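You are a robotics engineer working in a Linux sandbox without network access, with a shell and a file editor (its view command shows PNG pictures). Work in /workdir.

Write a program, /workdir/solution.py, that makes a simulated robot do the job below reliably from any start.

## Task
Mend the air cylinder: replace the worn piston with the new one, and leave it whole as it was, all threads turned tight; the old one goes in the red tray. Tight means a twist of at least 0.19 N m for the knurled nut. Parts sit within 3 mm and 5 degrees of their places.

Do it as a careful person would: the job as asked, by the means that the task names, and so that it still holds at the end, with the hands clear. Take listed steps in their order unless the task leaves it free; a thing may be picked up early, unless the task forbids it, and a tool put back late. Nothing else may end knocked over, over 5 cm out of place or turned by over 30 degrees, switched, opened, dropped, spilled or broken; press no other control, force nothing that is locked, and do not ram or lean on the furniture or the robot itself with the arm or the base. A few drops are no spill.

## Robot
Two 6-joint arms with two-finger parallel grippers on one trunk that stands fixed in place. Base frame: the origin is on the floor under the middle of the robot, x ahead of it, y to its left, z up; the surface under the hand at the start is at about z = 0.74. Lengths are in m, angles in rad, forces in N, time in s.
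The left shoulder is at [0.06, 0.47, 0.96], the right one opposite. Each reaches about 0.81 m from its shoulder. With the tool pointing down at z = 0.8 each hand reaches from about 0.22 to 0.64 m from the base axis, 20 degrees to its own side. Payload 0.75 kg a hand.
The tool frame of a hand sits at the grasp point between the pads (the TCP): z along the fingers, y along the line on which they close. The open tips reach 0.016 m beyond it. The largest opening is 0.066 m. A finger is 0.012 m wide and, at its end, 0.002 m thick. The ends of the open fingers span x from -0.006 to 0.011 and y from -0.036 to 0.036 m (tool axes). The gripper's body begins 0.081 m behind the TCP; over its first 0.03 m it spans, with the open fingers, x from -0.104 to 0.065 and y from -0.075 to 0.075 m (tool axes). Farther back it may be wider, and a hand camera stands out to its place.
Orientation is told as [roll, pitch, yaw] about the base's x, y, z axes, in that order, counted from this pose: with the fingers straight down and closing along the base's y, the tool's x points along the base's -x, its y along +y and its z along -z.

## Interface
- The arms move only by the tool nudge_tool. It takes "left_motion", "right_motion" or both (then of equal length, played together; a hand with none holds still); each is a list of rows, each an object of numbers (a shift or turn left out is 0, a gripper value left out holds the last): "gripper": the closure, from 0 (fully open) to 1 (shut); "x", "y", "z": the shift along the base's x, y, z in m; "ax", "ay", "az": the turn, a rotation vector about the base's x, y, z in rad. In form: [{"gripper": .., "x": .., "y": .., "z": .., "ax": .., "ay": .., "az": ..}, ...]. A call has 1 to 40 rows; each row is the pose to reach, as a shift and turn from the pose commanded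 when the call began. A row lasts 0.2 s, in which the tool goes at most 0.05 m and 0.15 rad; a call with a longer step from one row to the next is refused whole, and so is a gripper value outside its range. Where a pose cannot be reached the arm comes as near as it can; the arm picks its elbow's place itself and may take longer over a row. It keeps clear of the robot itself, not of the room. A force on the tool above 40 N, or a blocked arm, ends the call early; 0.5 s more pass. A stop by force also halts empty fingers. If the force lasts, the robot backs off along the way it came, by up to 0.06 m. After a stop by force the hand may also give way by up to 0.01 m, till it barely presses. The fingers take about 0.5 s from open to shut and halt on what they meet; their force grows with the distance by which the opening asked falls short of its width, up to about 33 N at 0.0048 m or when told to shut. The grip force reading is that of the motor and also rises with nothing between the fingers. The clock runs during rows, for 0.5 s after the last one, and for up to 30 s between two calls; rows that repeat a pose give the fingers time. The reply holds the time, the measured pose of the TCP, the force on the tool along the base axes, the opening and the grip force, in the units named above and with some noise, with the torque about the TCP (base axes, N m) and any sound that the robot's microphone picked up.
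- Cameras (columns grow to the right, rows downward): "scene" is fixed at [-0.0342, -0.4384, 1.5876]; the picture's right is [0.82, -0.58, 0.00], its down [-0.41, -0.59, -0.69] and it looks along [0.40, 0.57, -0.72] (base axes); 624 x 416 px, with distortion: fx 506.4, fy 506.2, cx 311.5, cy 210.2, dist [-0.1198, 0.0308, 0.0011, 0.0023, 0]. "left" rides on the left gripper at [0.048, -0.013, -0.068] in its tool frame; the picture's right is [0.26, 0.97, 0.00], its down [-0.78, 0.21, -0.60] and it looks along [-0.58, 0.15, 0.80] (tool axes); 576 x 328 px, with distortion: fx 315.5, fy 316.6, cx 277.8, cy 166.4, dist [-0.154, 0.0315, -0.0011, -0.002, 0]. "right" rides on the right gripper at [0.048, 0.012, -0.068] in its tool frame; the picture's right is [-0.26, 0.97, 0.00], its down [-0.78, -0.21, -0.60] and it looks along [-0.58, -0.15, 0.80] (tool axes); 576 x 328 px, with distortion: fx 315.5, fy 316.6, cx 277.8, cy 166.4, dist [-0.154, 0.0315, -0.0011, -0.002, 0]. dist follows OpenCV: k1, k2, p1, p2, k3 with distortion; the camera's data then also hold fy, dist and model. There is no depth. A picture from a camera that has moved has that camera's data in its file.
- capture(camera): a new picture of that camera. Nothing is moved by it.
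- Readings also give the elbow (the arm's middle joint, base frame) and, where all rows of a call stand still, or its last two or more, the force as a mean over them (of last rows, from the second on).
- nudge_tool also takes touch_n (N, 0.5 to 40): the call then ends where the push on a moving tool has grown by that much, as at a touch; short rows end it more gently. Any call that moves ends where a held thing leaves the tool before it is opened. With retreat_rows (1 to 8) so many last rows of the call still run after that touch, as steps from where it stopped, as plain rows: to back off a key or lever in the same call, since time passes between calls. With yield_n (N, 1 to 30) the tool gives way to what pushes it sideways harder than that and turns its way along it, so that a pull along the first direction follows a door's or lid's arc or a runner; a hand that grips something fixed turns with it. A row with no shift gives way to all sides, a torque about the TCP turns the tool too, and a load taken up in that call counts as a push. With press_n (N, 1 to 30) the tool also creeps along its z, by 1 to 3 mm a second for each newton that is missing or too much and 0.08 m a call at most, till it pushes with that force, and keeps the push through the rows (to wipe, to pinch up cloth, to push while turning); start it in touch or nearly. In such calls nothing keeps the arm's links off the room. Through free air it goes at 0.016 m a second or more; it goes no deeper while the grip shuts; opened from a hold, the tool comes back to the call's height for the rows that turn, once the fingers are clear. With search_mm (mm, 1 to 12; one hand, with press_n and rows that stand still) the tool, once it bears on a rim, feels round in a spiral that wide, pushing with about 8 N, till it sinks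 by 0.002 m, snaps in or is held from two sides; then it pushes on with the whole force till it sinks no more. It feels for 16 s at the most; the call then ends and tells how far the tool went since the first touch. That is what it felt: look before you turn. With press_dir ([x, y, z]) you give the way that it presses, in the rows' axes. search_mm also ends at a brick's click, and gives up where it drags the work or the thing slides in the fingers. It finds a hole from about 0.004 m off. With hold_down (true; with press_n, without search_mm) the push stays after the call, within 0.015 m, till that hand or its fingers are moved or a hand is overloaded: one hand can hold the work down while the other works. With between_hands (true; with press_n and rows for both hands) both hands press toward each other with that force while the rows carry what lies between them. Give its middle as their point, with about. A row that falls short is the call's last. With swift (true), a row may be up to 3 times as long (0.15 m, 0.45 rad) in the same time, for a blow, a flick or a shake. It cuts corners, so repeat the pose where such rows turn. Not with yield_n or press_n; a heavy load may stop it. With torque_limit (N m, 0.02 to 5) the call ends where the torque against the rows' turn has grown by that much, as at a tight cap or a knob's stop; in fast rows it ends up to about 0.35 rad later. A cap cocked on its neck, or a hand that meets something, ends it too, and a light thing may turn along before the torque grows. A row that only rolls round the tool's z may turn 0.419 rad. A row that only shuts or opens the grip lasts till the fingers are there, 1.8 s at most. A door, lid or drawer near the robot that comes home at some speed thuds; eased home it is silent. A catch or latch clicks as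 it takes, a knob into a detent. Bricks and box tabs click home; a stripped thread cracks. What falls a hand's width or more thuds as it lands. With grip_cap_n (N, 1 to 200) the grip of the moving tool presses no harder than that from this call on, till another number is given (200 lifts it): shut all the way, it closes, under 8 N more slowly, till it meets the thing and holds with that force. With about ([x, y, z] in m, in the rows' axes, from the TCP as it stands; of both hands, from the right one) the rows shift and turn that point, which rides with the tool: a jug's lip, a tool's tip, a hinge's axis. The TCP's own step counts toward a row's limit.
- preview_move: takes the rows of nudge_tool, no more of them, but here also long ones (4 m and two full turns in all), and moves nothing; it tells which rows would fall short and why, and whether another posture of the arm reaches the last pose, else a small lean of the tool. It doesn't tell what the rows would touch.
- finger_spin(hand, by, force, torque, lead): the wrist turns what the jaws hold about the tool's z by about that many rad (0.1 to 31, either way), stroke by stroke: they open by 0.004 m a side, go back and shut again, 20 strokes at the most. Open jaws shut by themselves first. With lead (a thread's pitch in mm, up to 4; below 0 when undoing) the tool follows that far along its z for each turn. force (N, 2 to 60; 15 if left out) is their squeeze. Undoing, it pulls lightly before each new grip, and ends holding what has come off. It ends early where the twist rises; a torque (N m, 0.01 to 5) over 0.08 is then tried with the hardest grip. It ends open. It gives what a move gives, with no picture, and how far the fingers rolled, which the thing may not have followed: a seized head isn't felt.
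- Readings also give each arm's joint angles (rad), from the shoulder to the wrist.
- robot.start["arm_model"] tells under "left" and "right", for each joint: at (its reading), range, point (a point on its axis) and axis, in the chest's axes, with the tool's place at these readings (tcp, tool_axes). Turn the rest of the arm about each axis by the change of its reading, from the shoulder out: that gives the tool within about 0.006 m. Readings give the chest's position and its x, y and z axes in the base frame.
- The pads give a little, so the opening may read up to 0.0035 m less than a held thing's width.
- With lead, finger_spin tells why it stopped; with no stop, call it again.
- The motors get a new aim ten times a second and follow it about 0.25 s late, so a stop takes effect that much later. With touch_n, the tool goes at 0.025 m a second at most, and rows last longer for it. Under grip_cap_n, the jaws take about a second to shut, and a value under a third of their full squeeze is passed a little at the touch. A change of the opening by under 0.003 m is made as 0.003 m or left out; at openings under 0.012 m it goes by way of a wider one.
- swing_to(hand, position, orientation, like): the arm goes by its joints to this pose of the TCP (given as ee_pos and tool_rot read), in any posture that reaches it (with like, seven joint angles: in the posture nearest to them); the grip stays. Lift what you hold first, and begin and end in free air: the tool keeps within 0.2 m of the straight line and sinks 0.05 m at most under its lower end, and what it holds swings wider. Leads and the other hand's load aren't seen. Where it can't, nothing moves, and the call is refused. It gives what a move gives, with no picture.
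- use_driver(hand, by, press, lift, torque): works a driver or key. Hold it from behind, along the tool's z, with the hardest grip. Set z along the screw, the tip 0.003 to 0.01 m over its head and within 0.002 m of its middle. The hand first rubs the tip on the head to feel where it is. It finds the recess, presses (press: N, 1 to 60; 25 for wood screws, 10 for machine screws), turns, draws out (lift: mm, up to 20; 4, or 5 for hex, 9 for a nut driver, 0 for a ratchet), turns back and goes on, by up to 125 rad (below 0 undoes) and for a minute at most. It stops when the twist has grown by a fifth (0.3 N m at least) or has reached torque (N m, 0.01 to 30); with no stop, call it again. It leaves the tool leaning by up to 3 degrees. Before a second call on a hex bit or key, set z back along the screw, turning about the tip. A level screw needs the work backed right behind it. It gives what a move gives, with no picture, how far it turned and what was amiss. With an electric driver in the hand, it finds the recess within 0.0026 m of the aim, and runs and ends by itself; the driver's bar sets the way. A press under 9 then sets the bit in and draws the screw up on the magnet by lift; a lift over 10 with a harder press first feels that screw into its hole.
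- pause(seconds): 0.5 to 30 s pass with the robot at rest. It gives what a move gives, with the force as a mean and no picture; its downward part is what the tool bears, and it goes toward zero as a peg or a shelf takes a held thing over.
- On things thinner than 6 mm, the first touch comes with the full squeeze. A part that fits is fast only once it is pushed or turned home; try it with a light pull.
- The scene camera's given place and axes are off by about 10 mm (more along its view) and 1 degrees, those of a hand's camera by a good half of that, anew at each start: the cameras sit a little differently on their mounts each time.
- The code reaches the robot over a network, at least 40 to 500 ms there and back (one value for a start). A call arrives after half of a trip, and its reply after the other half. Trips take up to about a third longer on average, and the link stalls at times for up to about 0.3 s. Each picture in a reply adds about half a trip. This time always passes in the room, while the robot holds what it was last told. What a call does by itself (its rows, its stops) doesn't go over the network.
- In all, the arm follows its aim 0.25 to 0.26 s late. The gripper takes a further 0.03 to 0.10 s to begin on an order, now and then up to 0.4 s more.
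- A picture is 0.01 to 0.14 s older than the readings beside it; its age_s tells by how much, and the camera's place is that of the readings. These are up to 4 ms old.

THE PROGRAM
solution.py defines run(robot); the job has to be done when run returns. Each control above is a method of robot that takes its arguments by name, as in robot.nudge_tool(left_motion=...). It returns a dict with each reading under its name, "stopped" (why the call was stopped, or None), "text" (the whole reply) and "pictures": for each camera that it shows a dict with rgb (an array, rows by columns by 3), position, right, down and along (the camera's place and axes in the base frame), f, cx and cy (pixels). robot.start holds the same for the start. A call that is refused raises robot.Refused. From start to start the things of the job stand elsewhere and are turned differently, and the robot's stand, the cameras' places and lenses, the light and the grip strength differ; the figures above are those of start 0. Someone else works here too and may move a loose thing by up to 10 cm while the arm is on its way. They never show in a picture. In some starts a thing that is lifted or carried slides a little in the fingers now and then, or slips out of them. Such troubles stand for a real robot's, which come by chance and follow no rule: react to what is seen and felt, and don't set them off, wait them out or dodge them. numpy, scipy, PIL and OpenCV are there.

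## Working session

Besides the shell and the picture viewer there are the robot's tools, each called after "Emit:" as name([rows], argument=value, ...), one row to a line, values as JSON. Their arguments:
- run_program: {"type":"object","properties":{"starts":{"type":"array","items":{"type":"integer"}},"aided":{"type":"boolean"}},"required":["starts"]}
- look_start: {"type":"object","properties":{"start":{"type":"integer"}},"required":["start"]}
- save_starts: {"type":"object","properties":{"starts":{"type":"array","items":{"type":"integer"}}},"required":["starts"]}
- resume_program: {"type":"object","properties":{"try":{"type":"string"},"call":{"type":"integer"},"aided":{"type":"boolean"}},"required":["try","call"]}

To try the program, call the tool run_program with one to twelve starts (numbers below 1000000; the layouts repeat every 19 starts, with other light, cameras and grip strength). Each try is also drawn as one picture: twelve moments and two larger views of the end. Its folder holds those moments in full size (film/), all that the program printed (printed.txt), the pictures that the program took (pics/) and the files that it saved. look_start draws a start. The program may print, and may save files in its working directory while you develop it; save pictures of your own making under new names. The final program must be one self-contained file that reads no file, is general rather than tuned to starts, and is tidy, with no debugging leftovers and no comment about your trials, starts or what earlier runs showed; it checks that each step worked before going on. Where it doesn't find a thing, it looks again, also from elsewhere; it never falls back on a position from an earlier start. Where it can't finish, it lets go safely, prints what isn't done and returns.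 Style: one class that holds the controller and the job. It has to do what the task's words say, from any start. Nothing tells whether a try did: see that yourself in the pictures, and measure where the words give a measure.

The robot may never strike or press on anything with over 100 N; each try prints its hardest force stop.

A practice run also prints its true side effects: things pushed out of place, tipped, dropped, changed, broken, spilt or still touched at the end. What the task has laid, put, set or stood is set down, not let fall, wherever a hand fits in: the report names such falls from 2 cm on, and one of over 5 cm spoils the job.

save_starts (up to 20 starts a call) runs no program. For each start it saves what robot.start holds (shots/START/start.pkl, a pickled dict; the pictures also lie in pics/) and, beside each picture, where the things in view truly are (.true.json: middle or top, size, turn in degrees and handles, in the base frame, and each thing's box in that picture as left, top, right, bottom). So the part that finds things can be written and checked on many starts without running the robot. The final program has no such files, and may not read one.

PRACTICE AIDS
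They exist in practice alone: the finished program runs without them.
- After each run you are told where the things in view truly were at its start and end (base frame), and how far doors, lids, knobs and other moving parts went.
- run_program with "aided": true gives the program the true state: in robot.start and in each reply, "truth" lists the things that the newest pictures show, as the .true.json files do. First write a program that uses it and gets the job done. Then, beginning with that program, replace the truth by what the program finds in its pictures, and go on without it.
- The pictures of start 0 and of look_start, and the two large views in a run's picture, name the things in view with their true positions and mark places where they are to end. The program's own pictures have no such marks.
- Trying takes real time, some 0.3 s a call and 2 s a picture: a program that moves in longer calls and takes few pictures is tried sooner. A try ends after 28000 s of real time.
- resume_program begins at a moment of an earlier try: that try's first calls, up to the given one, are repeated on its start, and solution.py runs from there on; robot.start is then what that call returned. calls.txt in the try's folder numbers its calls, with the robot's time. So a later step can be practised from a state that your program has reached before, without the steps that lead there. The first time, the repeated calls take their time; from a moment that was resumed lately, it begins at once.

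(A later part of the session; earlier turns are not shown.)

```bash
cd /workdir; sed -n 520,790p src/e_job.py
```

```text
                else:
                    self.put_aside(trip.hand, part.pose if trip.home else trip.place)
            return False

        self.persist(attempt, "move the " + part.name)

    def align(self, hand, height):
        """Hold the part upright this far above its seat, after a fresh look at both."""
        part = self.arms[hand].part
        self.sight_cylinder(self.measure_grip(hand))
        if tilt_of(self.carrying(hand, raised(self.cylinder @ part.seat, height)) @ self.arms[hand].grip) > 0.1:
            raise RuntimeError("the %s has tilted in the fingers" % part.name)
        self.move(hand, self.carrying(hand, raised(self.cylinder @ part.seat, height)), speed=0.04)

    def pass_rim(self, hand, rim, depth, wiggle):
        """Lower the held part past a rim that it may catch on, this far above its seat; feel round if it does."""
        part = self.arms[hand].part
        target = raised(self.cylinder @ part.seat, rim - depth)
        for attempt in range(3):
            if attempt:
                self.move(hand, self.carrying(hand, raised(target, depth + 0.008)), speed=0.04)
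                self.align(hand, rim + 0.004)
            self.move(hand, self.carrying(hand, target), speed=0.02)
            for size in (0.0, 0.5 * wiggle, wiggle):
                if size:
                    circle_round = [target @ frame(size * heading(angle), turn(12 * size * np.sin(1.5 * angle) * UP))
                                    for angle in np.linspace(0, 4 * np.pi, 25)]
                    self.follow(hand, [self.carrying(hand, pose) for pose in circle_round + [target]])
                if part.pose[2, 3] < target[2, 3] + depth - 0.0035:
                    return
        raise RuntimeError("the %s does not go in" % part.name)

    # ------------------------------------------------------------------------------ the nuts

    def nut_height(self, nut):
        return float(np.clip(nut.pose[2, 3] - self.cylinder[2, 3], 0, THREAD))

    def side_way(self, hand, swing=0.0):
        """The tool's poses, turned by swing, with the held nut just over its stud and beside the cylinder."""
        over = raised(self.cylinder @ self.arms[hand].part.seat, STUD_TOP + 0.007)
        beside = shifted(over, (0, np.copysign(0.068, over[1, 3] - self.cylinder[1, 3]), 0.012))
        return [self.carrying(hand, pose, self.outward(hand, pose[:3, 3]) + swing) for pose in (over, beside)]

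    def embracing(self, hand, nut):
        """The tool's pose with the fingers centred on a nut that sits on its stud, and the wrist wound as it is."""
        nut.pose = raised(self.cylinder @ nut.seat, self.nut_height(nut))
        lean = self.lean_at(hand, nut, nut.pose, True)
        pose = gripping(nut, tool_pose(UP, self.outward(hand, nut.pose[:3, 3]), lean)[:3, :3], aside=0.0)
        pose = raised(pose, max(0.005 + 0.008 * lean - self.nut_height(nut), 0))
        return pose @ frame(axes=turn((self.arms[hand].angles[5] - self.solve(hand, pose)[5]) * UP))

    def settle(self, hand, goal):
        """Go to a pose, and correct for what is missed."""
        for _ in range(3):
            miss = self.true_pose(hand)[:3, 3] - goal[:3, 3]
            if norm(miss[:2]) < 0.002 and abs(miss[2]) < 0.0028:
                return
            self.move(hand, goal, speed=0.04)

    def stroke(self, hand, nut, start, end, push=0.0, **options):
        """Wind the wrist back to start above a nut, clear of the piston rod, then grip and roll to end."""
        above = self.reachable(hand, raised(self.embracing(hand, nut), 0.017))
        self.move(hand, above, speed=0.08, opening=STROKE_OPENING)
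        if not self.roll(hand, start):
            raise RuntimeError("the %s wrist was held up" % hand)
        self.settle(hand, self.embracing(hand, nut))
        self.roll(hand, end, opening=0.0, rise=0.6 * LEAD * (start - end) - push, **options)
        if not self.holds(hand, nut):
            raise RuntimeError("the fingers came off a nut")
        nut.pose = raised(nut.pose, LEAD * (start - self.arms[hand].angles[5]))

    def unscrew(self, hand, nut):
        """Turn a nut till a light pull lifts it; it ends gripped."""
        for _ in range(12):
            self.stroke(hand, nut, SWEEP, -SWEEP)
            if self.nut_height(nut) > THREAD - 0.0003:
                before = self.true_pose(hand)
                self.rise(hand, 0.015, 0.04)
                lifted = self.true_pose(hand)[2, 3] - before[2, 3]
                if lifted > 0.0065 and self.reading[hand + "_ft_force"][2] > -10:
                    nut.pose = raised(self.cylinder @ nut.seat, THREAD + lifted)
                    return
                self.move(hand, before, speed=0.04)
        raise RuntimeError("a nut does not come off")

    def run_on(self, hand, nut):
        """Set the held nut on its stud and run it down to just above the head."""
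        arm, seat = self.arms[hand], self.cylinder @ nut.seat
        self.travel(hand, self.side_way(hand)[1])
        self.sight_cylinder(self.measure_grip(hand))
        self.move(hand, self.side_way(hand)[0], speed=0.06)
        self.align(hand, STUD_TOP + 0.006)
        self.pass_rim(hand, STUD_TOP, STUD_TOP - THREAD + 0.001, 0.002)
        arm.part, nut.pose = None, raised(seat, THREAD)
        for count in range(8):
            half = min((self.nut_height(nut) - 0.0005) / LEAD / 2, SWEEP)
            if half > 0.3:
                self.stroke(hand, nut, -half, half, push=0.004 * (count == 0), torque_limit=0.2)
        self.rise(hand, 0.05, opening=STROKE_OPENING)

    def twist(self, hand):
        """The twist that the wrist exerts, from its motor and from how far it lags behind its command."""
        arm = self.arms[hand]
        return ((arm.command[5] - arm.sag[5] - arm.angles[5]) * STIFFNESS[5] + self.reading[hand + "_ft_torque"][2]) / 2

    def tighten(self, nut, twist):
        """Turn a nut till it resists with this twist, or the grip slips at a high one; notes how far it gave."""
        self.fit(nut, self.run_on)
        hand = self.trip_to_look(nut).hand
        arm, nut.gave = self.arms[hand], 0.0
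        for _ in range(8):
            self.stroke(hand, nut, -1.0, -1.0)
            felt = [0.0]
            while arm.command[5] < 1.0:
                step = 0.08 if felt[-1] > 0.08 or nut.gave < 0.2 else 0.2
                self.roll(hand, arm.command[5] + step)
                nut.gave += step
                felt.append(self.twist(hand))
                if felt[-1] >= twist or (max(felt) > ENOUGH and np.argmax(felt) < len(felt) - 4):
                    self.roll(hand, arm.angles[5])
                    self.rise(hand, 0.05, opening=STROKE_OPENING)
                    return True
        raise RuntimeError("a nut does not get tight")

    # ------------------------------------------------------------------------------ the job

    def survey(self):
        for hand in HANDS:
            self.anchor(hand)
            for _ in range(3):
                if self.calibrate_camera(hand):
                    break
                self.roll(hand, self.arms[hand].angles[5] + 0.4, opening=FULL_OPENING)
            self.park(hand)
        self.find_cylinder()
        sides = []
        for hand, side in zip(HANDS, (0.22, -0.2)):
            self.travel(hand, self.view_pose(hand, np.r_[self.cylinder[:2, 3] + (-0.02, side), TABLE], 0.28))
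            sides.append(self.look(hand))
            self.note_bench(sides[-1])
            self.park(hand)
        for view in self.overview() + [self.start_view()]:
            spread = [0.02, 0.02, 0.012, 0.015, 0.015, 0.03]
            fit = fit_standing(view, self.cylinder_shapes(), [self.cylinder], 30, spread)
            if fit.score > 0.55 and fit.count > 200:
                self.corrections[view.camera] = self.cylinder @ inverse(fit.place)
                view.pose = self.corrections[view.camera] @ view.pose
                self.note_bench(view)
        views = self.overview()
        self.find_tray(views + sides)
        for view in chain(sides, views, self.sweep(self.cylinder[:3, 3], 0.2)):
            self.new.pose = self.scan(view, self.new, stances=1)
            if self.new.pose is not None:
                break
        else:
            raise RuntimeError("the new piston is not to be found")
        self.reserve_places()

    def reserve_places(self):
        """Think through the ways of head and pistons, so that no nut is put where one of them has to stand."""
        poses = [part.pose for part in self.parts]
        for part, plan in ((self.head, self.trip_aside), (self.worn, self.trip_home),
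                           (self.new, self.trip_home), (self.head, self.trip_home)):
            with suppress(RuntimeError):
                trip = plan(part)
                self.reserved.append((part.shapes, trip.place))
                part.pose = trip.place if plan == self.trip_aside else self.home(part)
        for part, pose in zip(self.parts, poses):
            part.pose = pose

    def take_off(self, part):
        self.bring(part, self.trip_aside, lambda: on_bench(part))

    def remove_nuts(self):
        left = list(self.nuts)
        while left:
            left.sort(key=lambda nut: self.arms[self.trip_to_look(nut).hand].parked)
            self.take_off(left.pop(0))

    def remove_head(self):
        self.take_off(self.head)
        self.reserved = []

    def in_tray(self):
        if not on_bench(self.worn):
            return False
        self.find_tray(self.overview())
        return (np.abs(apply(inverse(self.tray), self.worn.pose[:3, 3])[:2]) < TRAY_SIZE[:2] / 2 - 0.03).all()

    def lay_in_tray(self, hand, part):
        for _ in range(4):
            tray = self.tray
            self.travel(hand, self.carrying(hand, raised(tray, TRAY_SIZE[2] + 0.03)))
            self.find_tray([self.measure_grip(hand)] + self.overview())
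            if apart(tray, self.tray) < 0.012:
                break
        if tilt_of(self.carrying(hand, self.tray) @ self.arms[hand].grip) > 0.2:
            raise RuntimeError("the tray is out of the %s arm's reach" % hand)
        self.set_down(hand, self.home(part), self.outward(hand, self.tray[:3, 3]), 0.012)

    def remove_piston(self):
        self.bring(self.worn, self.trip_home, self.in_tray, self.lay_in_tray)

    def lower_piston(self, hand, part):
        seat, rim = self.cylinder @ part.seat, MOUTH_TOP - BORE_FLOOR
        self.travel(hand, self.carrying(hand, raised(seat, part.draw)))
        self.align(hand, rim + 0.014)
        self.align(hand, rim + 0.006)
        self.pass_rim(hand, rim, 0.012, 0.005)
        self.pass_rim(hand, 0.008, 0.011, 0.003)
        self.release(hand)

    def lower_head(self, hand, part):
        self.travel(hand, self.carrying(hand, raised(self.cylinder, part.draw + 0.005)))
        self.align(hand, ROD_TOP - part.foot + 0.006)
        self.pass_rim(hand, ROD_TOP - part.foot, 0.012, 0.004)
        self.align(hand, STUD_TOP - part.foot + 0.006)
        self.pass_rim(hand, STUD_TOP - part.foot, 0.01, 0.004)
        self.pass_rim(hand, 0.007, 0.01, 0.002)
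        self.release(hand)

    def fit(self, part, place):
        self.bring(part, self.trip_home, lambda: self.height_on_seat(part) < 0.003, place)

    def fit_piston(self):
        self.fit(self.new, self.lower_piston)

    def fit_head(self):
        self.fit(self.head, self.lower_head)
        self.head.seated = True

    def fit_nuts(self):
        for nut in self.nuts:
            self.fit(nut, self.run_on)

    def tighten_nuts(self):
        """Crosswise: all snug, then round after round till none gives any more."""
        for count, twist in enumerate((SNUG, TIGHT, TIGHT, TIGHT, TIGHT)):
            for nut in self.nuts:
                self.persist(lambda: self.tighten(nut, twist), "tighten a nut")
            if count > 1 and max(nut.gave for nut in self.nuts) < 0.9:
                return

    def steps(self):
        return [("finding the parts", self.survey), ("taking off the nuts", self.remove_nuts),
                ("lifting off the head", self.remove_head), ("putting the worn piston in the tray", self.remove_piston),
                ("fitting the new piston", self.fit_piston), ("fitting the head", self.fit_head),
                ("running on the nuts", self.fit_nuts), ("tightening the nuts", self.tighten_nuts)]

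    def run(self):
        steps = self.steps()
        try:
            while steps:
                steps[0][1]()
                steps.pop(0)
            print("The cylinder is mended.")
        except RuntimeError as trouble:
            print("Stopped because %s. Not done: %s." % (trouble, ", ".join(name for name, _ in steps)))
            self.recover()
        for hand in HANDS:
            with suppress(RuntimeError):
                self.park(hand)


def run(robot):
    CylinderRepair(robot).run()
```

```bash
cd /workdir; cat src/d_ctrl.py
```

```text
class CylinderRepair:
    """Controls both arms and does the job."""

    def __init__(self, robot):
        self.robot = robot
        self.reading = robot.start
        self.arms = {hand: self.make_arm(hand) for hand in HANDS}
        self.nuts = [make_part("nut", NUT, stud) for stud in STUDS]
        self.head = make_part("head", HEAD, (0, 0, 0))
        self.worn = make_part("worn piston", WORN_PISTON, (0, 0, BORE_FLOOR))
        self.new = make_part("new piston", PISTON, (0, 0, BORE_FLOOR))
        self.parts = self.nuts + [self.head, self.worn, self.new]
        self.cylinder = self.tray = None
        self.reserved = []
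        self.bench, self.inland = np.zeros(GRID.shape[:2], bool), np.zeros(GRID.shape[:2])
        self.corrections = {camera: np.eye(4) for camera in HANDS + ("scene",)}

    # ------------------------------------------------------------------------------ arm state

    def make_arm(self, hand):
        """The arm's model, with the wrist's roll counted about the tool's z, so that it tightens on either arm."""
        model, chest = self.robot.start["arm_model"][hand], np.array(self.robot.start["chest position"])
        axes = np.array(model["axis"])[JOINTS]
        tool = frame(model["tcp"] + chest, Rotation.from_matrix(np.array(model["tool_axes"]).T).as_matrix())
        signs = np.r_[np.ones(5), np.sign(axes[5] @ tool[:3, 2])]
        arm = Record(axes=axes * (signs / np.linalg.norm(axes, axis=1))[:, None], signs=signs, tool=tool,
                     points=np.array(model["point"])[JOINTS] + chest, zero=np.array(model["at"])[JOINTS] * signs,
                     limits=np.array(model["range"])[JOINTS].T,
                     errors=np.zeros(15), covariance=None, sightings=[], mount=None, belief=None,
                     sag=SAG.copy(), strength=STRENGTH, part=None, grip=None, load=0.0, parked=False, setbacks=0)
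        arm.limits[0, 2] = STRAIGHT_ELBOW
        arm.command = arm.angles = self.read_angles(arm, hand)
        return arm

    def read_pose(self, hand):
        axes = Rotation.from_euler("xyz", self.reading[hand + "_tool_rot"]).as_matrix() @ TOOL_DOWN
        return frame(self.reading[hand + "_ee_pos"], axes)

    def read_angles(self, arm, hand):
        """Joint angles refined by the tool's pose, which reads more finely."""
        angles, pose = np.array(self.reading[hand + "_joint angles"])[JOINTS] * arm.signs, self.read_pose(hand)
        now, jacobian = forward(arm, angles)
        weighted = jacobian.T * np.array([1e-4] * 3 + [1e-3] * 3) ** -2.0
        return angles + np.linalg.solve(weighted @ jacobian + np.eye(6) * 1e-3 ** -2, weighted @ pose_error(pose, now))

    def call(self, name, **arguments):
        try:
            reply = getattr(self.robot, name)(**arguments)
        except self.robot.Refused as refusal:
            raise RuntimeError("the robot refused a call: %s" % refusal) from refusal
        if "left_ee_pos" in reply:
            self.reading = reply
            for hand, arm in self.arms.items():
                arm.angles = self.read_angles(arm, hand)
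                if arm.part:
                    arm.part.pose = self.true_pose(hand) @ arm.grip
        return reply

    def true_pose(self, hand, angles=None, errors=None):
        """Where the tool truly is: the readings, corrected by the joints' and the base's errors."""
        arm = self.arms[hand]
        errors = arm.errors if errors is None else errors
        return shifted(forward(arm, (arm.angles if angles is None else angles) + errors[:6])[0], errors[6:9])

    def solve(self, hand, goal, near=None):
        """The joint readings at which the tool truly has this pose; without near, the wrist is wound as needed."""
        arm = self.arms[hand]
        for start in [np.r_[arm.angles[:5], roll] for roll in (0, -2, 2)] if near is None else [near]:
            angles, error = backward(arm, shifted(goal, -arm.errors[6:9]), start + arm.errors[:6])
            if error < 1e-3:
                return angles - arm.errors[:6]
        raise RuntimeError("a pose is out of the %s arm's reach" % hand)

    def can_reach(self, hand, *poses):
        with suppress(RuntimeError):
            return all(self.stretch(hand, pose) < STRETCH + 0.002
                       and not meets_platform(forward(self.arms[hand], self.solve(hand, pose))[0]) for pose in poses)
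        return False

    def opening(self, hand):
        return self.reading[hand + "_opening"]

    def shoulder(self, hand):
        return self.arms[hand].points[1] + self.arms[hand].errors[6:9]

    def outward(self, hand, point):
        """The bearing of a point from the arm's shoulder."""
        return bearing(point - self.shoulder(hand))

    def stretch(self, hand, pose):
        return norm(apply(pose, (0, 0, -WRIST)) - self.shoulder(hand))

    def moment(self, hand, pose, load):
        wrist, tip = apply(pose, [(0, 0, -WRIST), (0, 0, 0)]) - self.arms[hand].points[1]
        return shoulder_moment(norm(wrist[:2]), wrist[2], norm(tip[:2]), load)

    def least_lean(self, hand, point, load=0.0):
        """How far the fingers must lean outward to lift a load at a point; below zero where there is some to spare."""
        away, leans = point - self.shoulder(hand), np.arange(-0.2, 1.0, 0.005)
        out, up = norm(away[:2]) - WRIST * np.sin(leans), away[2] + WRIST * np.cos(leans)
        moment = shoulder_moment(out, up, norm(away[:2]), load)
        excess = np.maximum(np.hypot(out, up) - STRETCH, moment - self.arms[hand].strength)
        return float(leans[excess < 0].min(initial=1.0 + max(excess[-1], 0)))

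    def reachable(self, hand, pose, about=None):
        """The pose, leant outward about a point as far as the arm's reach requires."""
        about = pose[:3, 3] if about is None else about
        axis = np.cross(heading(self.outward(hand, about)), UP)
        for lean in np.arange(0, 1.2, 0.004):
            leant = turned_about(pose, about, lean * axis)
            if self.stretch(hand, leant) < STRETCH + 0.001:
                return leant
        raise RuntimeError("a place is out of the %s arm's reach" % hand)

    # ------------------------------------------------------------------------------ motion

    def send(self, hand, commands, opening=None, **options):
        """Play joint commands as rows of tool poses, after a row for a new opening; tells whether all ran."""
        arm = self.arms[hand]
        origin, rows, last = forward(arm, arm.command)[0], [], np.zeros(3)
        if opening is not None:
            rows.append({"gripper": float(np.clip(1 - opening / FULL_OPENING, 0, 1))})
        for command in commands:
            step = pose_error(forward(arm, command)[0], origin)
            other = step[3:] * (1 - 2 * np.pi / max(norm(step[3:]), 1e-9))
            last = step[3:] = min(step[3:].copy(), other, key=lambda vector: norm(vector - last))
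            rows.append(dict(zip(("x", "y", "z", "ax", "ay", "az"), step.tolist())))
        arm.parked = False
        reply = self.call("nudge_tool", **{hand + "_motion": rows}, **options)
        stopped = reply["stopped"] or "out of reach" in reply["text"]
        if stopped:
            self.anchor(hand)
        elif commands:
            arm.command = commands[-1]
        if arm.part and not self.holds(hand, arm.part):
            part, arm.part, arm.load = arm.part, None, 0.0
            self.note_fall(part)
            raise RuntimeError("the %s slipped out of the fingers" % part.name)
        return not stopped

    def note_fall(self, part):
        """Expect a part that has left the fingers on what was under it."""
        height = self.cylinder[2, 3] + part.ledge if apart(part.pose, self.cylinder) < 0.06 else TABLE - part.foot
        part.pose = levelled(part.pose, min(height, part.pose[2, 3]))
        part.dropped = True

    def holds(self, hand, part):
        return 0.6 * part.width < self.opening(hand) < part.width + 0.0025

    def holding_command(self, hand, angles):
        """The command under which the arm rests at these angles with its load."""
        arm = self.arms[hand]
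        pose, jacobian = forward(arm, angles)
        return angles + arm.sag + SAG_BY_MOMENT * self.moment(hand, pose, 0.0) + jacobian[2] * arm.load / STIFFNESS

    def anchor(self, hand):
        """Give the arm an absolute aim where it stands, so that its commanded pose is known exactly."""
        arm = self.arms[hand]
        arm.command = self.holding_command(hand, arm.angles)
        pose = forward(arm, arm.command)[0]
        with suppress(RuntimeError):
            self.call("swing_to", hand=hand, position=pose[:3, 3].tolist(),
                      orientation=Rotation.from_matrix(pose[:3, :3] @ TOOL_DOWN).as_euler("xyz").tolist(),
                      like=np.insert(arm.command * arm.signs, 2, 0.0).tolist())

    def follow(self, hand, poses, opening=None, learn=False):
        """Lead the tool through these true poses, one row each, pushing the joints through their friction."""
        arm = self.arms[hand]
        angles, commands = arm.angles, []
        lead = arm.command - self.holding_command(hand, angles)
        for pose in poses:
            following = self.solve(hand, pose, angles)
            friction = FRICTION + FRICTION_BY_MOMENT * self.moment(hand, pose, arm.load)
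            lead = lead.clip(-friction, friction) + (following - angles) * friction / 0.0015
            lead = lead.clip(-friction, friction)
            angles = following
            commands.append(self.holding_command(hand, angles) + lead)
        commands = short_steps(arm, commands + [commands[-1], commands[-1], commands[-1] - 0.8 * lead])
        for first in range(0, len(commands), 39):
            if not self.send(hand, commands[first:first + 39], None if first else opening):
                if arm.load:
                    arm.strength = min(arm.strength, max(self.moment(hand, self.read_pose(hand), arm.load) - 0.06, 1.0))
                raise RuntimeError("the %s arm was held up" % hand)
        if learn and not arm.load:
            arm.sag += 0.1 * np.clip(angles - arm.angles, -0.01, 0.01)

    def move(self, hand, *goals, speed=0.12, **options):
        """Go straight from goal to goal, easing in and out."""
        starts = (self.true_pose(hand),) + goals
        self.follow(hand, [pose for a, b in zip(starts, goals) for pose in eased(a, b, speed)], **options)

    def rise(self, hand, height, speed=0.08, **options):
        self.move(hand, self.reachable(hand, raised(self.true_pose(hand), height)), speed=speed, **options)

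    def roll(self, hand, angle, step=0.4, rise=0.0, **options):
        """Turn the wrist's last joint to this angle, the rest of the arm only rising."""
        arm = self.arms[hand]
        goal = np.r_[backward(arm, raised(forward(arm, arm.command)[0], rise), arm.command)[0][:5], angle]
        count = int(abs(angle - arm.command[5]) / step) + 1
        return self.send(hand, list(np.linspace(arm.command, goal, count + 1)[1:]), **options)

    def set_opening(self, hand, opening):
        self.send(hand, [], opening)

    def travel(self, hand, goal, opening=None):
        """Go to a pose, passing above all that stands on the bench, once the other arm is out of the way."""
        for other in HANDS:
            if other != hand and self.cylinder is not None:
                self.park(other)
        self.cross(hand, goal, opening)

    def cross(self, hand, goal, opening=None):
        """Go to a pose; a nut, which would bounce far off the cylinder, is taken round it and not over it."""
        arm, start = self.arms[hand], self.true_pose(hand)
        skirt = arm.part is not None and arm.part.name == "nut"
        lowest = apply(arm.grip, arm.part.outline) if arm.part else np.array([TIP * UP])
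        others = [part for part in self.parts if part.pose is not None and part is not arm.part]
        tops = [heights_of(part).max() for part in others if not (skirt and self.on_axis(part))]
        overhang = -min((lowest @ pose[2, :3]).min() for pose in (start, goal))
        height = max([TABLE + HEAD_TOP + STUD_TOP] + tops) + 0.018 + overhang
        winding, way = self.solve(hand, goal)[5], [goal]
        unwind = abs(winding - arm.angles[5]) > 1.2
        if apart(start, goal) > 0.03 or angle_between(start, goal) > 0.6 or unwind:
            if start[2, 3] < height - 0.005:
                self.rise(hand, height - start[2, 3], 0.12)
            if goal[2, 3] < height - 0.005:
                way.insert(0, self.reachable(hand, raised(goal, height - goal[2, 3])))
            self.anchor(hand)
        if unwind:
            self.roll(hand, winding)
        if skirt:
            way[:1] = self.detour(hand, self.true_pose(hand), way[0])
        self.move(hand, *way, speed=0.15, opening=opening, learn=True)

    def detour(self, hand, start, goal):
        """The poses that bend a straight way round the cylinder, the goal last."""
        poses = [between(start, goal, share) for share in np.linspace(0, 1, 12)]
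        nearest = min(poses, key=lambda pose: apart(pose, self.cylinder))
        distance = apart(nearest, self.cylinder)
        if distance > 0.078 or nearest is poses[0] or nearest is poses[-1]:
            return [goal]
        out = heading(bearing((nearest - self.cylinder)[:3, 3]))
        via = self.reachable(hand, shifted(nearest, (0.095 - distance) * out))
        return self.detour(hand, start, via) + self.detour(hand, via, goal)

    def park(self, hand):
        """Take a hand to its own side, from where its camera overlooks the work."""
        arm = self.arms[hand]
        if not arm.parked:
            side = np.sign(self.shoulder(hand)[1])
            self.cross(hand, tool_pose(self.shoulder(hand) + (0.24, -0.03 * side, 0.1), -0.9 * side, 0.5), FULL_OPENING)
            arm.parked = True

    # ------------------------------------------------------------------------------ calibration

    def calibrate_camera(self, hand):
        """Find the camera's place on the hand from the open fingers in its picture."""
        arm, view = self.arms[hand], make_view(self.call("capture", camera=hand)["pictures"][hand])
        nominal, fingers = inverse(view.pose) @ self.read_pose(hand), finger_edges(self.opening(hand))

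        def edges_at(pose):
            return fingers[in_view(view, project(view, apply(pose, fingers[:, :3])))]

        guesses = slide_edges(view, edges_at, [raised(nominal, z) for z in np.arange(-0.024, 0.025, 0.003)], 60, 4)
        fit = max((fit_edges(view, edges_at, guess, [0.01] * 3 + [0.008] * 3, (10, 7, 5, 3, 2, 2), nominal)
                   for guess in guesses), key=lambda fit: fit.score)
        arm.mount = inverse(fit.pose)
        arm.belief = np.diag(np.array([0.05, 0.004, 0.004, 0.06, 0.06, 0.04, 0.02, 0.02, 0.005] + [0.01] * 6) ** -2.0)
        arm.belief[9:, 9:] += fit.information
        arm.covariance = np.linalg.inv(arm.belief)
        return fit.score > 0.75

    def camera_pose(self, hand, angles=None, errors=None):
        arm = self.arms[hand]
        errors = arm.errors if errors is None else errors
        return self.true_pose(hand, angles, errors) @ offset(errors[9:]) @ arm.mount

    def mount(self, hand):
        return offset(self.arms[hand].errors[9:]) @ self.arms[hand].mount

    def look(self, camera):
        """A new picture; for a hand, with the camera's true pose and the fingers noted."""
        view = make_view(self.call("capture", camera=camera)["pictures"][camera])
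        view.camera = camera
        if camera in HANDS:
            view.pose, view.angles = self.camera_pose(camera), self.arms[camera].angles
            add_fingers(view, self.mount(camera), self.opening(camera))
        return view

    def start_view(self):
        """The scene camera's first picture, in which no arm is over the work yet."""
        view = make_view(self.robot.start["pictures"]["scene"])
        view.camera = "scene"
        return view

    def overview(self):
        """Pictures from the scene camera and from the parked hands."""
        views = [self.look(camera) for camera in ["scene"] + [hand for hand in HANDS if self.arms[hand].parked]]
        for view in views:
            view.pose = self.corrections[view.camera] @ view.pose
        return views

    def sensitivity(self, hand, angles):
        """How the cylinder seems displaced, in its own frame, for each of the arm's errors."""
        errors = self.arms[hand].errors
        base = inverse(self.cylinder) @ self.camera_pose(hand, angles)
        return np.stack([offset_of(base @ inverse(self.camera_pose(hand, angles, errors + 1e-5 * unit)) @ self.cylinder)
                         for unit in np.eye(len(errors))], 1) / 1e-5

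    def recalibrate(self, hand):
        """Fit the arm's errors to all its sightings of the cylinder."""
        arm = self.arms[hand]
        for _ in range(2 if len(arm.sightings) < 4 else 1):
            total, pull = arm.belief.copy(), -arm.belief @ arm.errors
            for seen in arm.sightings:
                miss = offset_of(inverse(self.cylinder) @ self.camera_pose(hand, seen.angles) @ seen.pose)
                if len(arm.sightings) < 5:
                    seen.jacobian = self.sensitivity(hand, seen.angles)
                total += seen.jacobian.T @ seen.weight @ seen.jacobian
                pull += seen.jacobian.T @ seen.weight @ miss
            arm.covariance = np.linalg.inv(total)
            arm.errors = arm.errors + arm.covariance @ pull

    def cylinder_shapes(self):
        shapes = BODY + (COVER if self.head.seated else MOUTH)
        for nut, stud in zip(self.nuts, STUDS):
            shapes += nut_shapes(stud) if nut.seated else [rod(stud, 0.004, 0.0, STUD_TOP - 0.0004, ends=(False, True))]
        return shapes

    def loose_shapes(self, but=None):
        return [(part.shapes, part.pose) for part in self.parts
                if part.pose is not None and not part.seated and part is not but]

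    def sight_cylinder(self, view, search=False):
        """Fit the cylinder in a hand's picture and improve that arm's calibration by it."""
        hand, arm, shapes = view.camera, self.arms[view.camera], self.cylinder_shapes()
        expected = inverse(view.pose) @ self.cylinder
        jacobian = self.sensitivity(hand, view.angles)
        noise = np.diag(np.array([0.0003] * 3 + [0.0012] * 3) ** 2)
        spread = 4 * jacobian @ arm.covariance @ jacobian.T + 25 * noise
        covers = [(other, inverse(view.pose) @ pose) for other, pose in self.loose_shapes()]

        def edges_at(pose):
            return visible_edges(view, shapes, pose, covers)

        def best(guesses, windows=(10, 8, 6, 4, 3, 2, 2)):
            fits = [fit_edges(view, edges_at, guess, spread, windows, expected) for guess in guesses]
            return max(fits + [no_fit(expected)], key=merit)

        if search:
            trials = [shifted(expected @ frame(axes=turn(yaw * UP)), expected[:3, 3] * scale)
                      for yaw in (-0.07, 0, 0.07) for scale in (-0.06, 0, 0.06)]
            rough = best(slide_edges(view, edges_at, trials, 80)).pose
            fit = best([rough] + [rough @ frame(axes=turn(0.09 * heading(k * np.pi / 3))) for k in range(6)])
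        else:
            fit = best([expected], (5, 3, 2, 2))
        if fit.score < (0.68 if search else 0.55) or fit.count < 60:
            return False
        weight = fit.information @ np.linalg.inv(np.eye(6) + noise @ fit.information)
        arm.sightings.append(Record(angles=view.angles, pose=fit.pose, weight=weight, jacobian=jacobian))
        self.recalibrate(hand)
        view.pose = self.camera_pose(hand, view.angles)
        return True

    def view_pose(self, hand, point, distance, swing=0.0, lean=0.0):
        """A tool pose from which the camera sees the point clear of the fingers."""
        out = self.outward(hand, point)
        pose = turned_about(tool_pose(point, out + swing), point, lean * np.cross(heading(out), UP))
        pose = pose @ frame((0.3 * distance + 0.012, 0, -distance))
        return self.reachable(hand, raised(pose, 0.01), point) @ frame((0, 0, 0.01))

    def calibrate_arm(self, hand):
        """Look at the cylinder from several sides; tells whether it was there."""
        arm = self.arms[hand]
        for distance, swing, lean in ((0.14, 0, 0.1), (0.12, 0.9, 0), (0.13, 0, 0.3), (0.12, -0.9, 0),
                                      (0.17, 0.4, 0.2), (0.17, -0.4, 0)):
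            if len(arm.sightings) < 4:
                self.travel(hand, self.view_pose(hand, self.cylinder[:3, 3], distance, swing, lean))
                view = self.look(hand)
                if self.sight_cylinder(view, search=True) and len(arm.sightings) > 2:
                    self.note_bench(view)
        return len(arm.sightings) > 2
```

```bash
cd /workdir; cat src/c_parts.py; cat src/a_geom.py
```

```text
# ---------------------------------------------------------------------------------- the parts
# The cylinder's and the head's frames lie in the head's top face, a nut's and a piston's in its foot.

HEAD_TOP = 0.098                              # above the bench
STUDS = [np.array([x, y, 0.0]) for x, y in ((-0.038, -0.038), (0.038, 0.038), (-0.038, 0.038), (0.038, -0.038))]
STUD_TOP = 0.014
THREAD = 0.0075                               # a nut's travel from the start of the thread to its seat
LEAD = 0.00125 / (2 * np.pi)                  # its travel for each radian
MOUTH_TOP = -0.016
BORE_FLOOR = -0.068
ROD_TOP = 0.057
TRAY_SIZE = np.array([0.15, 0.14, 0.03])
TRAY_FLOOR = 0.004

BODY = [box((-0.056, -0.072, -HEAD_TOP), (0.056, 0.072, -0.088)), plate(0.05, 0.05, 0.008, -0.088, BORE_FLOOR),
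        rod((0, 0), 0.045, BORE_FLOOR, MOUTH_TOP),
        *(rod(stud, 0.0036, BORE_FLOOR, 0.0, ends=(False, False)) for stud in STUDS)]
MOUTH = [ring((0, 0), 0.0422, MOUTH_TOP)]
COVER = [plate(0.05, 0.05, 0.0085, -0.016, 0.0), rod((0, 0), 0.018, 0.0, 0.0168)]
TRAY = [box(TRAY_SIZE * (-0.5, -0.5, 0) + inset, TRAY_SIZE * (0.5, 0.5, 1) - cut) for inset, cut in
        (((0, 0, 0), (0, 0, 0.026)), ((0.144, 0, 0), 0), ((0, 0.134, 0), 0), (0, (0.144, 0, 0)), (0, (0, 0.134, 0)))]


def nut_shapes(centre):
    return [rod(centre, 0.01225, 0.006, 0.017, dark=1), ring(centre, 0.0044, 0.017),
            rod(centre, 0.0076, 0.0, 0.006, ends=(True, False)), ring(centre, 0.0045, 0.0)]


# foot, contact, tips: heights of the underside, of the grip's middle and of the fingers' ends;
# width, span: the opening when held and when approached; leans: how far the hand can lean to set it down;
# swing: the step in which its pivoting in the fingers is searched; sway: lean kept in hand to right it;
# draw: the lift that frees it from the cylinder; stops: heights above its seat where it may stay;
# sunk: how many of its shapes are out of sight on its seat; ledge: where on the cylinder it may land;
# yaws: the turns to search when it stands; stances: the tilts at which it can rest, each with its leeway;
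# margin: the distance to keep from the bench's edge; away: that from the cylinder, when it is put aside;
# least: the merit that a fit of it needs to have, off its seat;
# patch: points of its body, whose colour, beside the bench's, is under light and within blue.
NUT = dict(shapes=nut_shapes((0, 0)), foot=0.0, contact=0.0115, tips=0.002, width=0.0238, span=0.034, weight=0.0,
           leans=(-0.62, 0.75), swing=0.15, sway=0.0, draw=0.012, stops=(0, 0.0025, 0.005, THREAD, 0.011),
           sunk=0, ledge=0.0, yaws=(0,), stances=((0, 0.012), (np.pi / 2, 0.012), (0.87, 0.08), (np.pi, 0.012)),
           margin=0.11, away=0.0, least=2.8)
HEAD = dict(shapes=COVER + [ring((0, 0), 0.0084, 0.0172)] + [ring(stud, 0.0046, 0.0) for stud in STUDS],
            foot=-0.016, contact=0.011, tips=0.0025, width=0.0357, span=0.052, weight=5.0,
            leans=(-0.6, 0.75), swing=0.07, sway=0.1, draw=0.09, stops=(0, 0.01, 0.02, 0.03),
            sunk=0, ledge=0.03, yaws=0.15 * np.array([0, -1, 1, -2, 2, -3, 3, -4, 4, -5, 5]),
            stances=((0, 0.012), (0, 0.15)),
            patch=circle((0, 0), 0.034, -0.004)[:, :3], margin=0.08, away=0.24, least=6.8, light=3.0, blue=(1.25, 3.0))
PISTON = dict(shapes=[rod((0, 0), 0.0395, 0.0015, 0.02), rod((0, 0), 0.008, 0.02, 0.1235)],
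              foot=0.0, contact=0.098, tips=0.086, width=0.0155, span=0.044, weight=4.5,
              leans=(-1.1, 1.1), swing=0.05, sway=0.06, draw=0.1, stops=(0, 0.017, 0.034, 0.05),
              sunk=1, ledge=MOUTH_TOP, yaws=(0,), stances=((0, 0.012), (1.865, 0.03), (0.4, 0.15)),
              patch=circle((0, 0), 0.026, 0.012)[:, :3], margin=0.1, away=0.0, least=6.8, light=3.0, blue=(1.33, 3.0))
WORN_PISTON = dict(PISTON, light=1.0, blue=(1.07, 1.33))


def make_part(name, kind, seat):
    """A part of this kind, with its place in the cylinder's frame; its pose is yet to be found."""
    solids = [shape.corners for shape in kind["shapes"] if shape.planes is not None]
    outline = np.concatenate(solids + [[kind["foot"] * UP]])
    return Record(name=name, seat=frame(seat), pose=None, seated=not kind["sunk"], dropped=False, searches=0, gave=0.0,
                  outline=outline, half=outline[:, 0].max(), hand=hand_points(kind["span"]), **kind)


def middle_of(part):
    """The point by which a part is gripped."""
    return apply(part.pose, part.contact * UP)


def agrees(part, pose):
    """Whether a pose is about the one that a part is believed to have."""
    return (part.pose is not None and norm(pose[:3, 3] - part.pose[:3, 3]) < 0.012
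            and pose[:3, 2] @ part.pose[:3, 2] > 0.9)


def heights_of(part):
    return apply(part.pose, part.outline)[:, 2]


def on_bench(part):
    return heights_of(part).min() < TABLE + 0.008


def is_sound(part):
    """Whether a part stands upright, and did not get there by a fall."""
    return is_upright(part.pose) and not part.dropped


def resting(part, point, axes):
    """The pose with these axes in which a part rests on a point."""
    return frame(point - np.r_[part.contact * axes[:2, 2], (part.outline @ axes[2]).min()], axes)


def gripping(part, axes, aside=0.003):
    """The tool's pose with these axes round a part, as deep as the fingertips may go."""
    floor = part.pose[2, 3] + part.tips if is_upright(part.pose) else heights_of(part).min() + 0.0015
    middle = np.r_[middle_of(part)[:2], max(middle_of(part)[2], floor + 0.007)]
    pose = frame(middle, axes) @ frame((-aside, 0, part.contact - part.tips - TIP))
    excess = max(floor - apply(pose, part.hand[:4])[:, 2].min(), 0)
    return pose @ frame((0, 0, excess / axes[2, 2]))


def crowding(part, tool, things):
    """How much of the hand, opened for a part, comes within a centimetre of the bench or of these things."""
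    points = apply(tool, part.hand)
    return norm((0.01 - np.r_[gaps(points, things), points[4:, 2] - TABLE]).clip(min=0))
"""Mend the air cylinder: swap the worn piston for the new one and close the cylinder again.

The hand cameras are calibrated on the fingertips and the arms on the cylinder itself; all parts
are then located by fitting their outlines to the pictures. Poses are 4x4 matrices in a level
world frame that nearly coincides with the robot's base frame.
"""
from contextlib import suppress
from itertools import chain, islice, product
from types import SimpleNamespace as Record

import cv2
import numpy as np
from scipy.spatial import ConvexHull
from scipy.spatial.transform import Rotation

HANDS = ("left", "right")
TRIES = 12
JOINTS = [0, 1, 3, 4, 5, 6]                   # the readings hold one joint that does not move
TOOL_DOWN = np.diag([-1.0, 1.0, -1.0])
UP = np.array([0.0, 0.0, 1.0])
COMPASS = np.array([(np.cos(angle), np.sin(angle), 0.0) for angle in np.arange(16) * np.pi / 8])
TABLE = 0.74
CELL = 0.005
GRID = np.stack(np.meshgrid(np.arange(0.1, 0.8, CELL), np.arange(-0.55, 0.55, CELL), 0.0, indexing="ij"), -1)[:, :, 0]
WRIST = 0.2                                   # from the wrist's centre to the TCP
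FULL_OPENING = 0.066
TIP = 0.016                                   # from the TCP to the fingers' ends
FINGER = np.array([(-0.0017, 0, 0.016), (0.0082, 0, 0.016), (0.0082, 0.002, 0.016), (-0.0017, 0.002, 0.016),
                   (0.0142, 0.002, -0.014), (0.0142, 0.015, -0.014), (-0.0196, 0.0049, -0.034), (-0.032, 0.008, -0.068),
                   (0.021, 0.06, -0.014), (-0.032, 0.06, -0.068), (0.025, 0.008, -0.05)])
STRAIGHT_ELBOW = 0.23
STRETCH = 0.6                                 # the farthest that the wrist is taken from the shoulder

STRENGTH = 1.16                               # the moment, in kg m, that the shoulder is asked to lift
MAX_LEAN = 0.65                               # beyond it, a part is set down on the way and gripped anew

# The joints rest short of their command by a sag, give or take their friction;
# at the shoulder, both grow with its moment.
SAG = np.array([0.0, 0.0, -0.0075, 0.0, -0.001, 0.0])
SAG_BY_MOMENT = np.array([0.0, -0.0245, 0.0, 0.0, 0.0, 0.0])
FRICTION = np.array([0.0015, 0.0, 0.005, 0.0, 0.0, 0.0])
FRICTION_BY_MOMENT = np.array([0.0, 0.016, 0.0, 0.0, 0.0, 0.0])
STIFFNESS = np.array([86.0, 250.0, 250.0, 60.0, 100.0, 7.7])

SWINGS = np.array([0.0, -0.5, 0.5, -1.0, 1.0, -1.5, 1.5, -2.1, 2.1, -2.7, 2.7])     # turns of the hand to choose from
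SWEEP = 2.9                                   # half of the wrist's stroke on a nut
STROKE_OPENING = 0.031                        # clears both the nut and the piston rod
SNUG, ENOUGH, TIGHT = 0.13, 0.26, 0.32        # twists as the wrist feels them, its own friction included


# ---------------------------------------------------------------------------------- geometry

def turn(vector):
    """The rotation matrix of a rotation vector."""
    return cv2.Rodrigues(np.asarray(vector, float))[0]


def turn_vector(matrix):
    return Rotation.from_matrix(matrix).as_rotvec()


def frame(position=(0, 0, 0), axes=None):
    pose = np.eye(4)
    pose[:3, 3] = position
    if axes is not None:
        pose[:3, :3] = axes
    return pose


def inverse(pose):
    return frame(-pose[:3, :3].T @ pose[:3, 3], pose[:3, :3].T)


def apply(pose, points):
    return np.asarray(points, float) @ pose[:3, :3].T + pose[:3, 3]


def offset(six):
    """The pose made of a shift and a rotation vector."""
    return frame(six[:3], turn(six[3:]))


def offset_of(pose):
    return np.r_[pose[:3, 3], turn_vector(pose[:3, :3])]


def spread_about(origin, deviations):
    """The covariance of a pose that may shift along and turn about the axes of a frame in it."""
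    axes = origin[:3, :3]
    carry = np.block([[axes, np.cross(origin[:3, 3], axes.T).T], [np.zeros((3, 3)), axes]])
    return carry @ np.diag(np.square(deviations)) @ carry.T


def turned_about(pose, point, vector):
    return frame(point, turn(vector)) @ shifted(pose, -np.asarray(point))


def shifted(pose, shift):
    return frame(pose[:3, 3] + shift, pose[:3, :3])


def raised(pose, height):
    return shifted(pose, height * UP)


def levelled(pose, height):
    """The upright pose at this height that is over or under a pose and turned like it."""
    return frame(np.r_[pose[:2, 3], height], turn(bearing(pose[:3, 0]) * UP))


def between(a, b, share):
    way = turn_vector(b[:3, :3] @ a[:3, :3].T)
    return frame(a[:3, 3] + share * (b[:3, 3] - a[:3, 3]), turn(share * way) @ a[:3, :3])


def eased(start, goal, speed):
    """The rows of a straight move that starts and ends gently."""
    way = pose_error(goal, start)
    count = int(1.4 * max(norm(way[:3]) / (0.2 * speed), norm(way[3:]) / 0.1)) + 1
    share = np.arange(1, count + 1) / count
    return [between(start, goal, s) for s in 0.2 * share + 0.8 * share * share * (3 - 2 * share)]


def norm(vector):
    return float(np.linalg.norm(vector))


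def apart(a, b):
    """The level distance between two poses."""
    return norm(a[:2, 3] - b[:2, 3])


def cell_of(point):
    """The index of the grid's cell nearest to a point."""
    return tuple(((point - GRID[0, 0])[:2] / CELL).round().astype(int).clip(0, np.array(GRID.shape[:2]) - 1))


def heading(angle):
    return np.array([np.cos(angle), np.sin(angle), 0.0])


def bearing(vector):
    return float(np.arctan2(vector[1], vector[0]))


def wrap(angle, period=2 * np.pi):
    return (angle + period / 2) % period - period / 2


def tilt_of(pose):
    """The angle of a pose's z from the vertical, up or down."""
    return float(np.arccos(np.clip(abs(pose[2, 2]), 0, 1)))


def is_upright(pose):
    return pose[2, 2] > 0.9


def angle_between(a, b):
    return norm(pose_error(a, b)[3:])


def slant(grip):
    """The tool's lean at which a part that it holds like this is upright."""
    return float(np.arctan2(-grip[0, 2], -grip[2, 2]))


def yaw_of(tool):
    return bearing(tool[:3, 1]) - np.pi / 2


def tool_pose(position, yaw, lean=0.0):
    """Fingers down, with the camera looking and the fingertips leaning toward yaw."""
    return frame(position, turn(lean * np.cross(heading(yaw), UP)) @ turn(yaw * UP) @ TOOL_DOWN)


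def hand_points(opening):
    """Points on the underside of hand and wrist in the tool frame, the four corners of the fingertips first."""
    sections = ((0.016, -0.0017, 0.0082, 0.002), (0.0, -0.007, 0.012, 0.009),
                (-0.016, -0.014, 0.016, 0.017), (-0.04, -0.023, 0.025, 0.027))
    fingers = [(x, side * (opening / 2 + out), z) for z, *across, out in sections for x in across for side in (-1, 1)]
    camera = product((0.04, 0.052, 0.064), np.linspace(-0.03, 0.03, 5), [-0.056])
    rail = product(np.linspace(-0.03, 0.065, 7), np.linspace(-0.077, 0.077, 11), [-0.072])
    block = product(np.linspace(-0.112, -0.04, 6), np.linspace(-0.05, 0.05, 7), [-0.09])
    wrist = [0.05 * way - back * UP for way in COMPASS for back in np.arange(0.12, 0.25, 0.02)]
    return np.array([*fingers, *camera, *rail, *block, *wrist])


def meets_platform(tool):
    """Whether the hand comes too near to the platform that carries the arms."""
    points = apply(tool, [(0, 0, -0.083), (-0.06, 0, -0.154)])
    return (points[:, 0] < np.interp(points[:, 2], (0.8, 0.9, 0.93), (0.255, 0.215, 0.0))).any()


def shoulder_moment(wrist_out, wrist_up, tip_out, load):
    """What arm and load weigh on the shoulder, in kg m, from where the wrist and the TCP are."""
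    upper, fore, stretch = 0.306, 0.3, np.hypot(wrist_out, wrist_up)
    bend = np.arccos(np.clip((stretch ** 2 + upper ** 2 - fore ** 2) / (2 * stretch * upper), -1, 1))
    elbow_out = upper * np.cos(np.arctan2(wrist_up, wrist_out) + bend)
    return 0.843 * elbow_out + 0.948 * wrist_out + (0.365 + load / 9.81) * tip_out


def forward(arm, angles):
    """The tool's pose at these joint angles, and its Jacobian."""
    pose, axes, points = np.eye(4), [], []
    for axis, point, angle in zip(arm.axes, arm.points, angles - arm.zero):
        axes.append(pose[:3, :3] @ axis)
        points.append(apply(pose, point))
        rotation = turn(axis * angle)
        pose = pose @ frame(point - rotation @ point, rotation)
    pose = pose @ arm.tool
    axes = np.array(axes)
    return pose, np.r_[np.cross(axes, pose[:3, 3] - np.array(points)).T, axes.T]


def pose_error(goal, pose):
    return np.r_[goal[:3, 3] - pose[:3, 3], turn_vector(goal[:3, :3] @ pose[:3, :3].T)]


def short_steps(arm, commands):
    """The commands, with more between them where a step would be too long for a row."""
    steps = [arm.command]
    for command in commands:
        way = pose_error(forward(arm, command)[0], forward(arm, steps[-1])[0])
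        steps += list(np.linspace(steps[-1], command, int(max(norm(way[:3]) / 0.046, norm(way[3:]) / 0.14)) + 2)[1:])
    return steps[1:]


def backward(arm, goal, angles):
    """Joint angles for a tool pose, starting from the given ones, and the error that is left.

    Where the wrist is nearly straight, the tool may tilt a little, so that the forearm need not spin round.
    """
    for _ in range(40):
        pose, jacobian = forward(arm, angles)
        error, slack = pose_error(goal, pose), 0.1 * max(1 - (angles[4] / 0.3) ** 2, 0)
        weighted, spring = jacobian.T * (100, 100, 100, 1, 1, 1), np.diag((0, 0, 0, slack ** 2, 0, 0))
        step = np.linalg.solve(weighted @ jacobian + spring + 1e-6 * np.eye(6), weighted @ error - spring @ angles)
        if np.abs(step).max() < 4e-6:
            break
        angles = np.clip(angles + step * min(1.0, 0.4 / np.abs(step).max()), *arm.limits)
    return angles, max(norm(error[:3]), norm(error[3:]) - 0.7 * slack)
```

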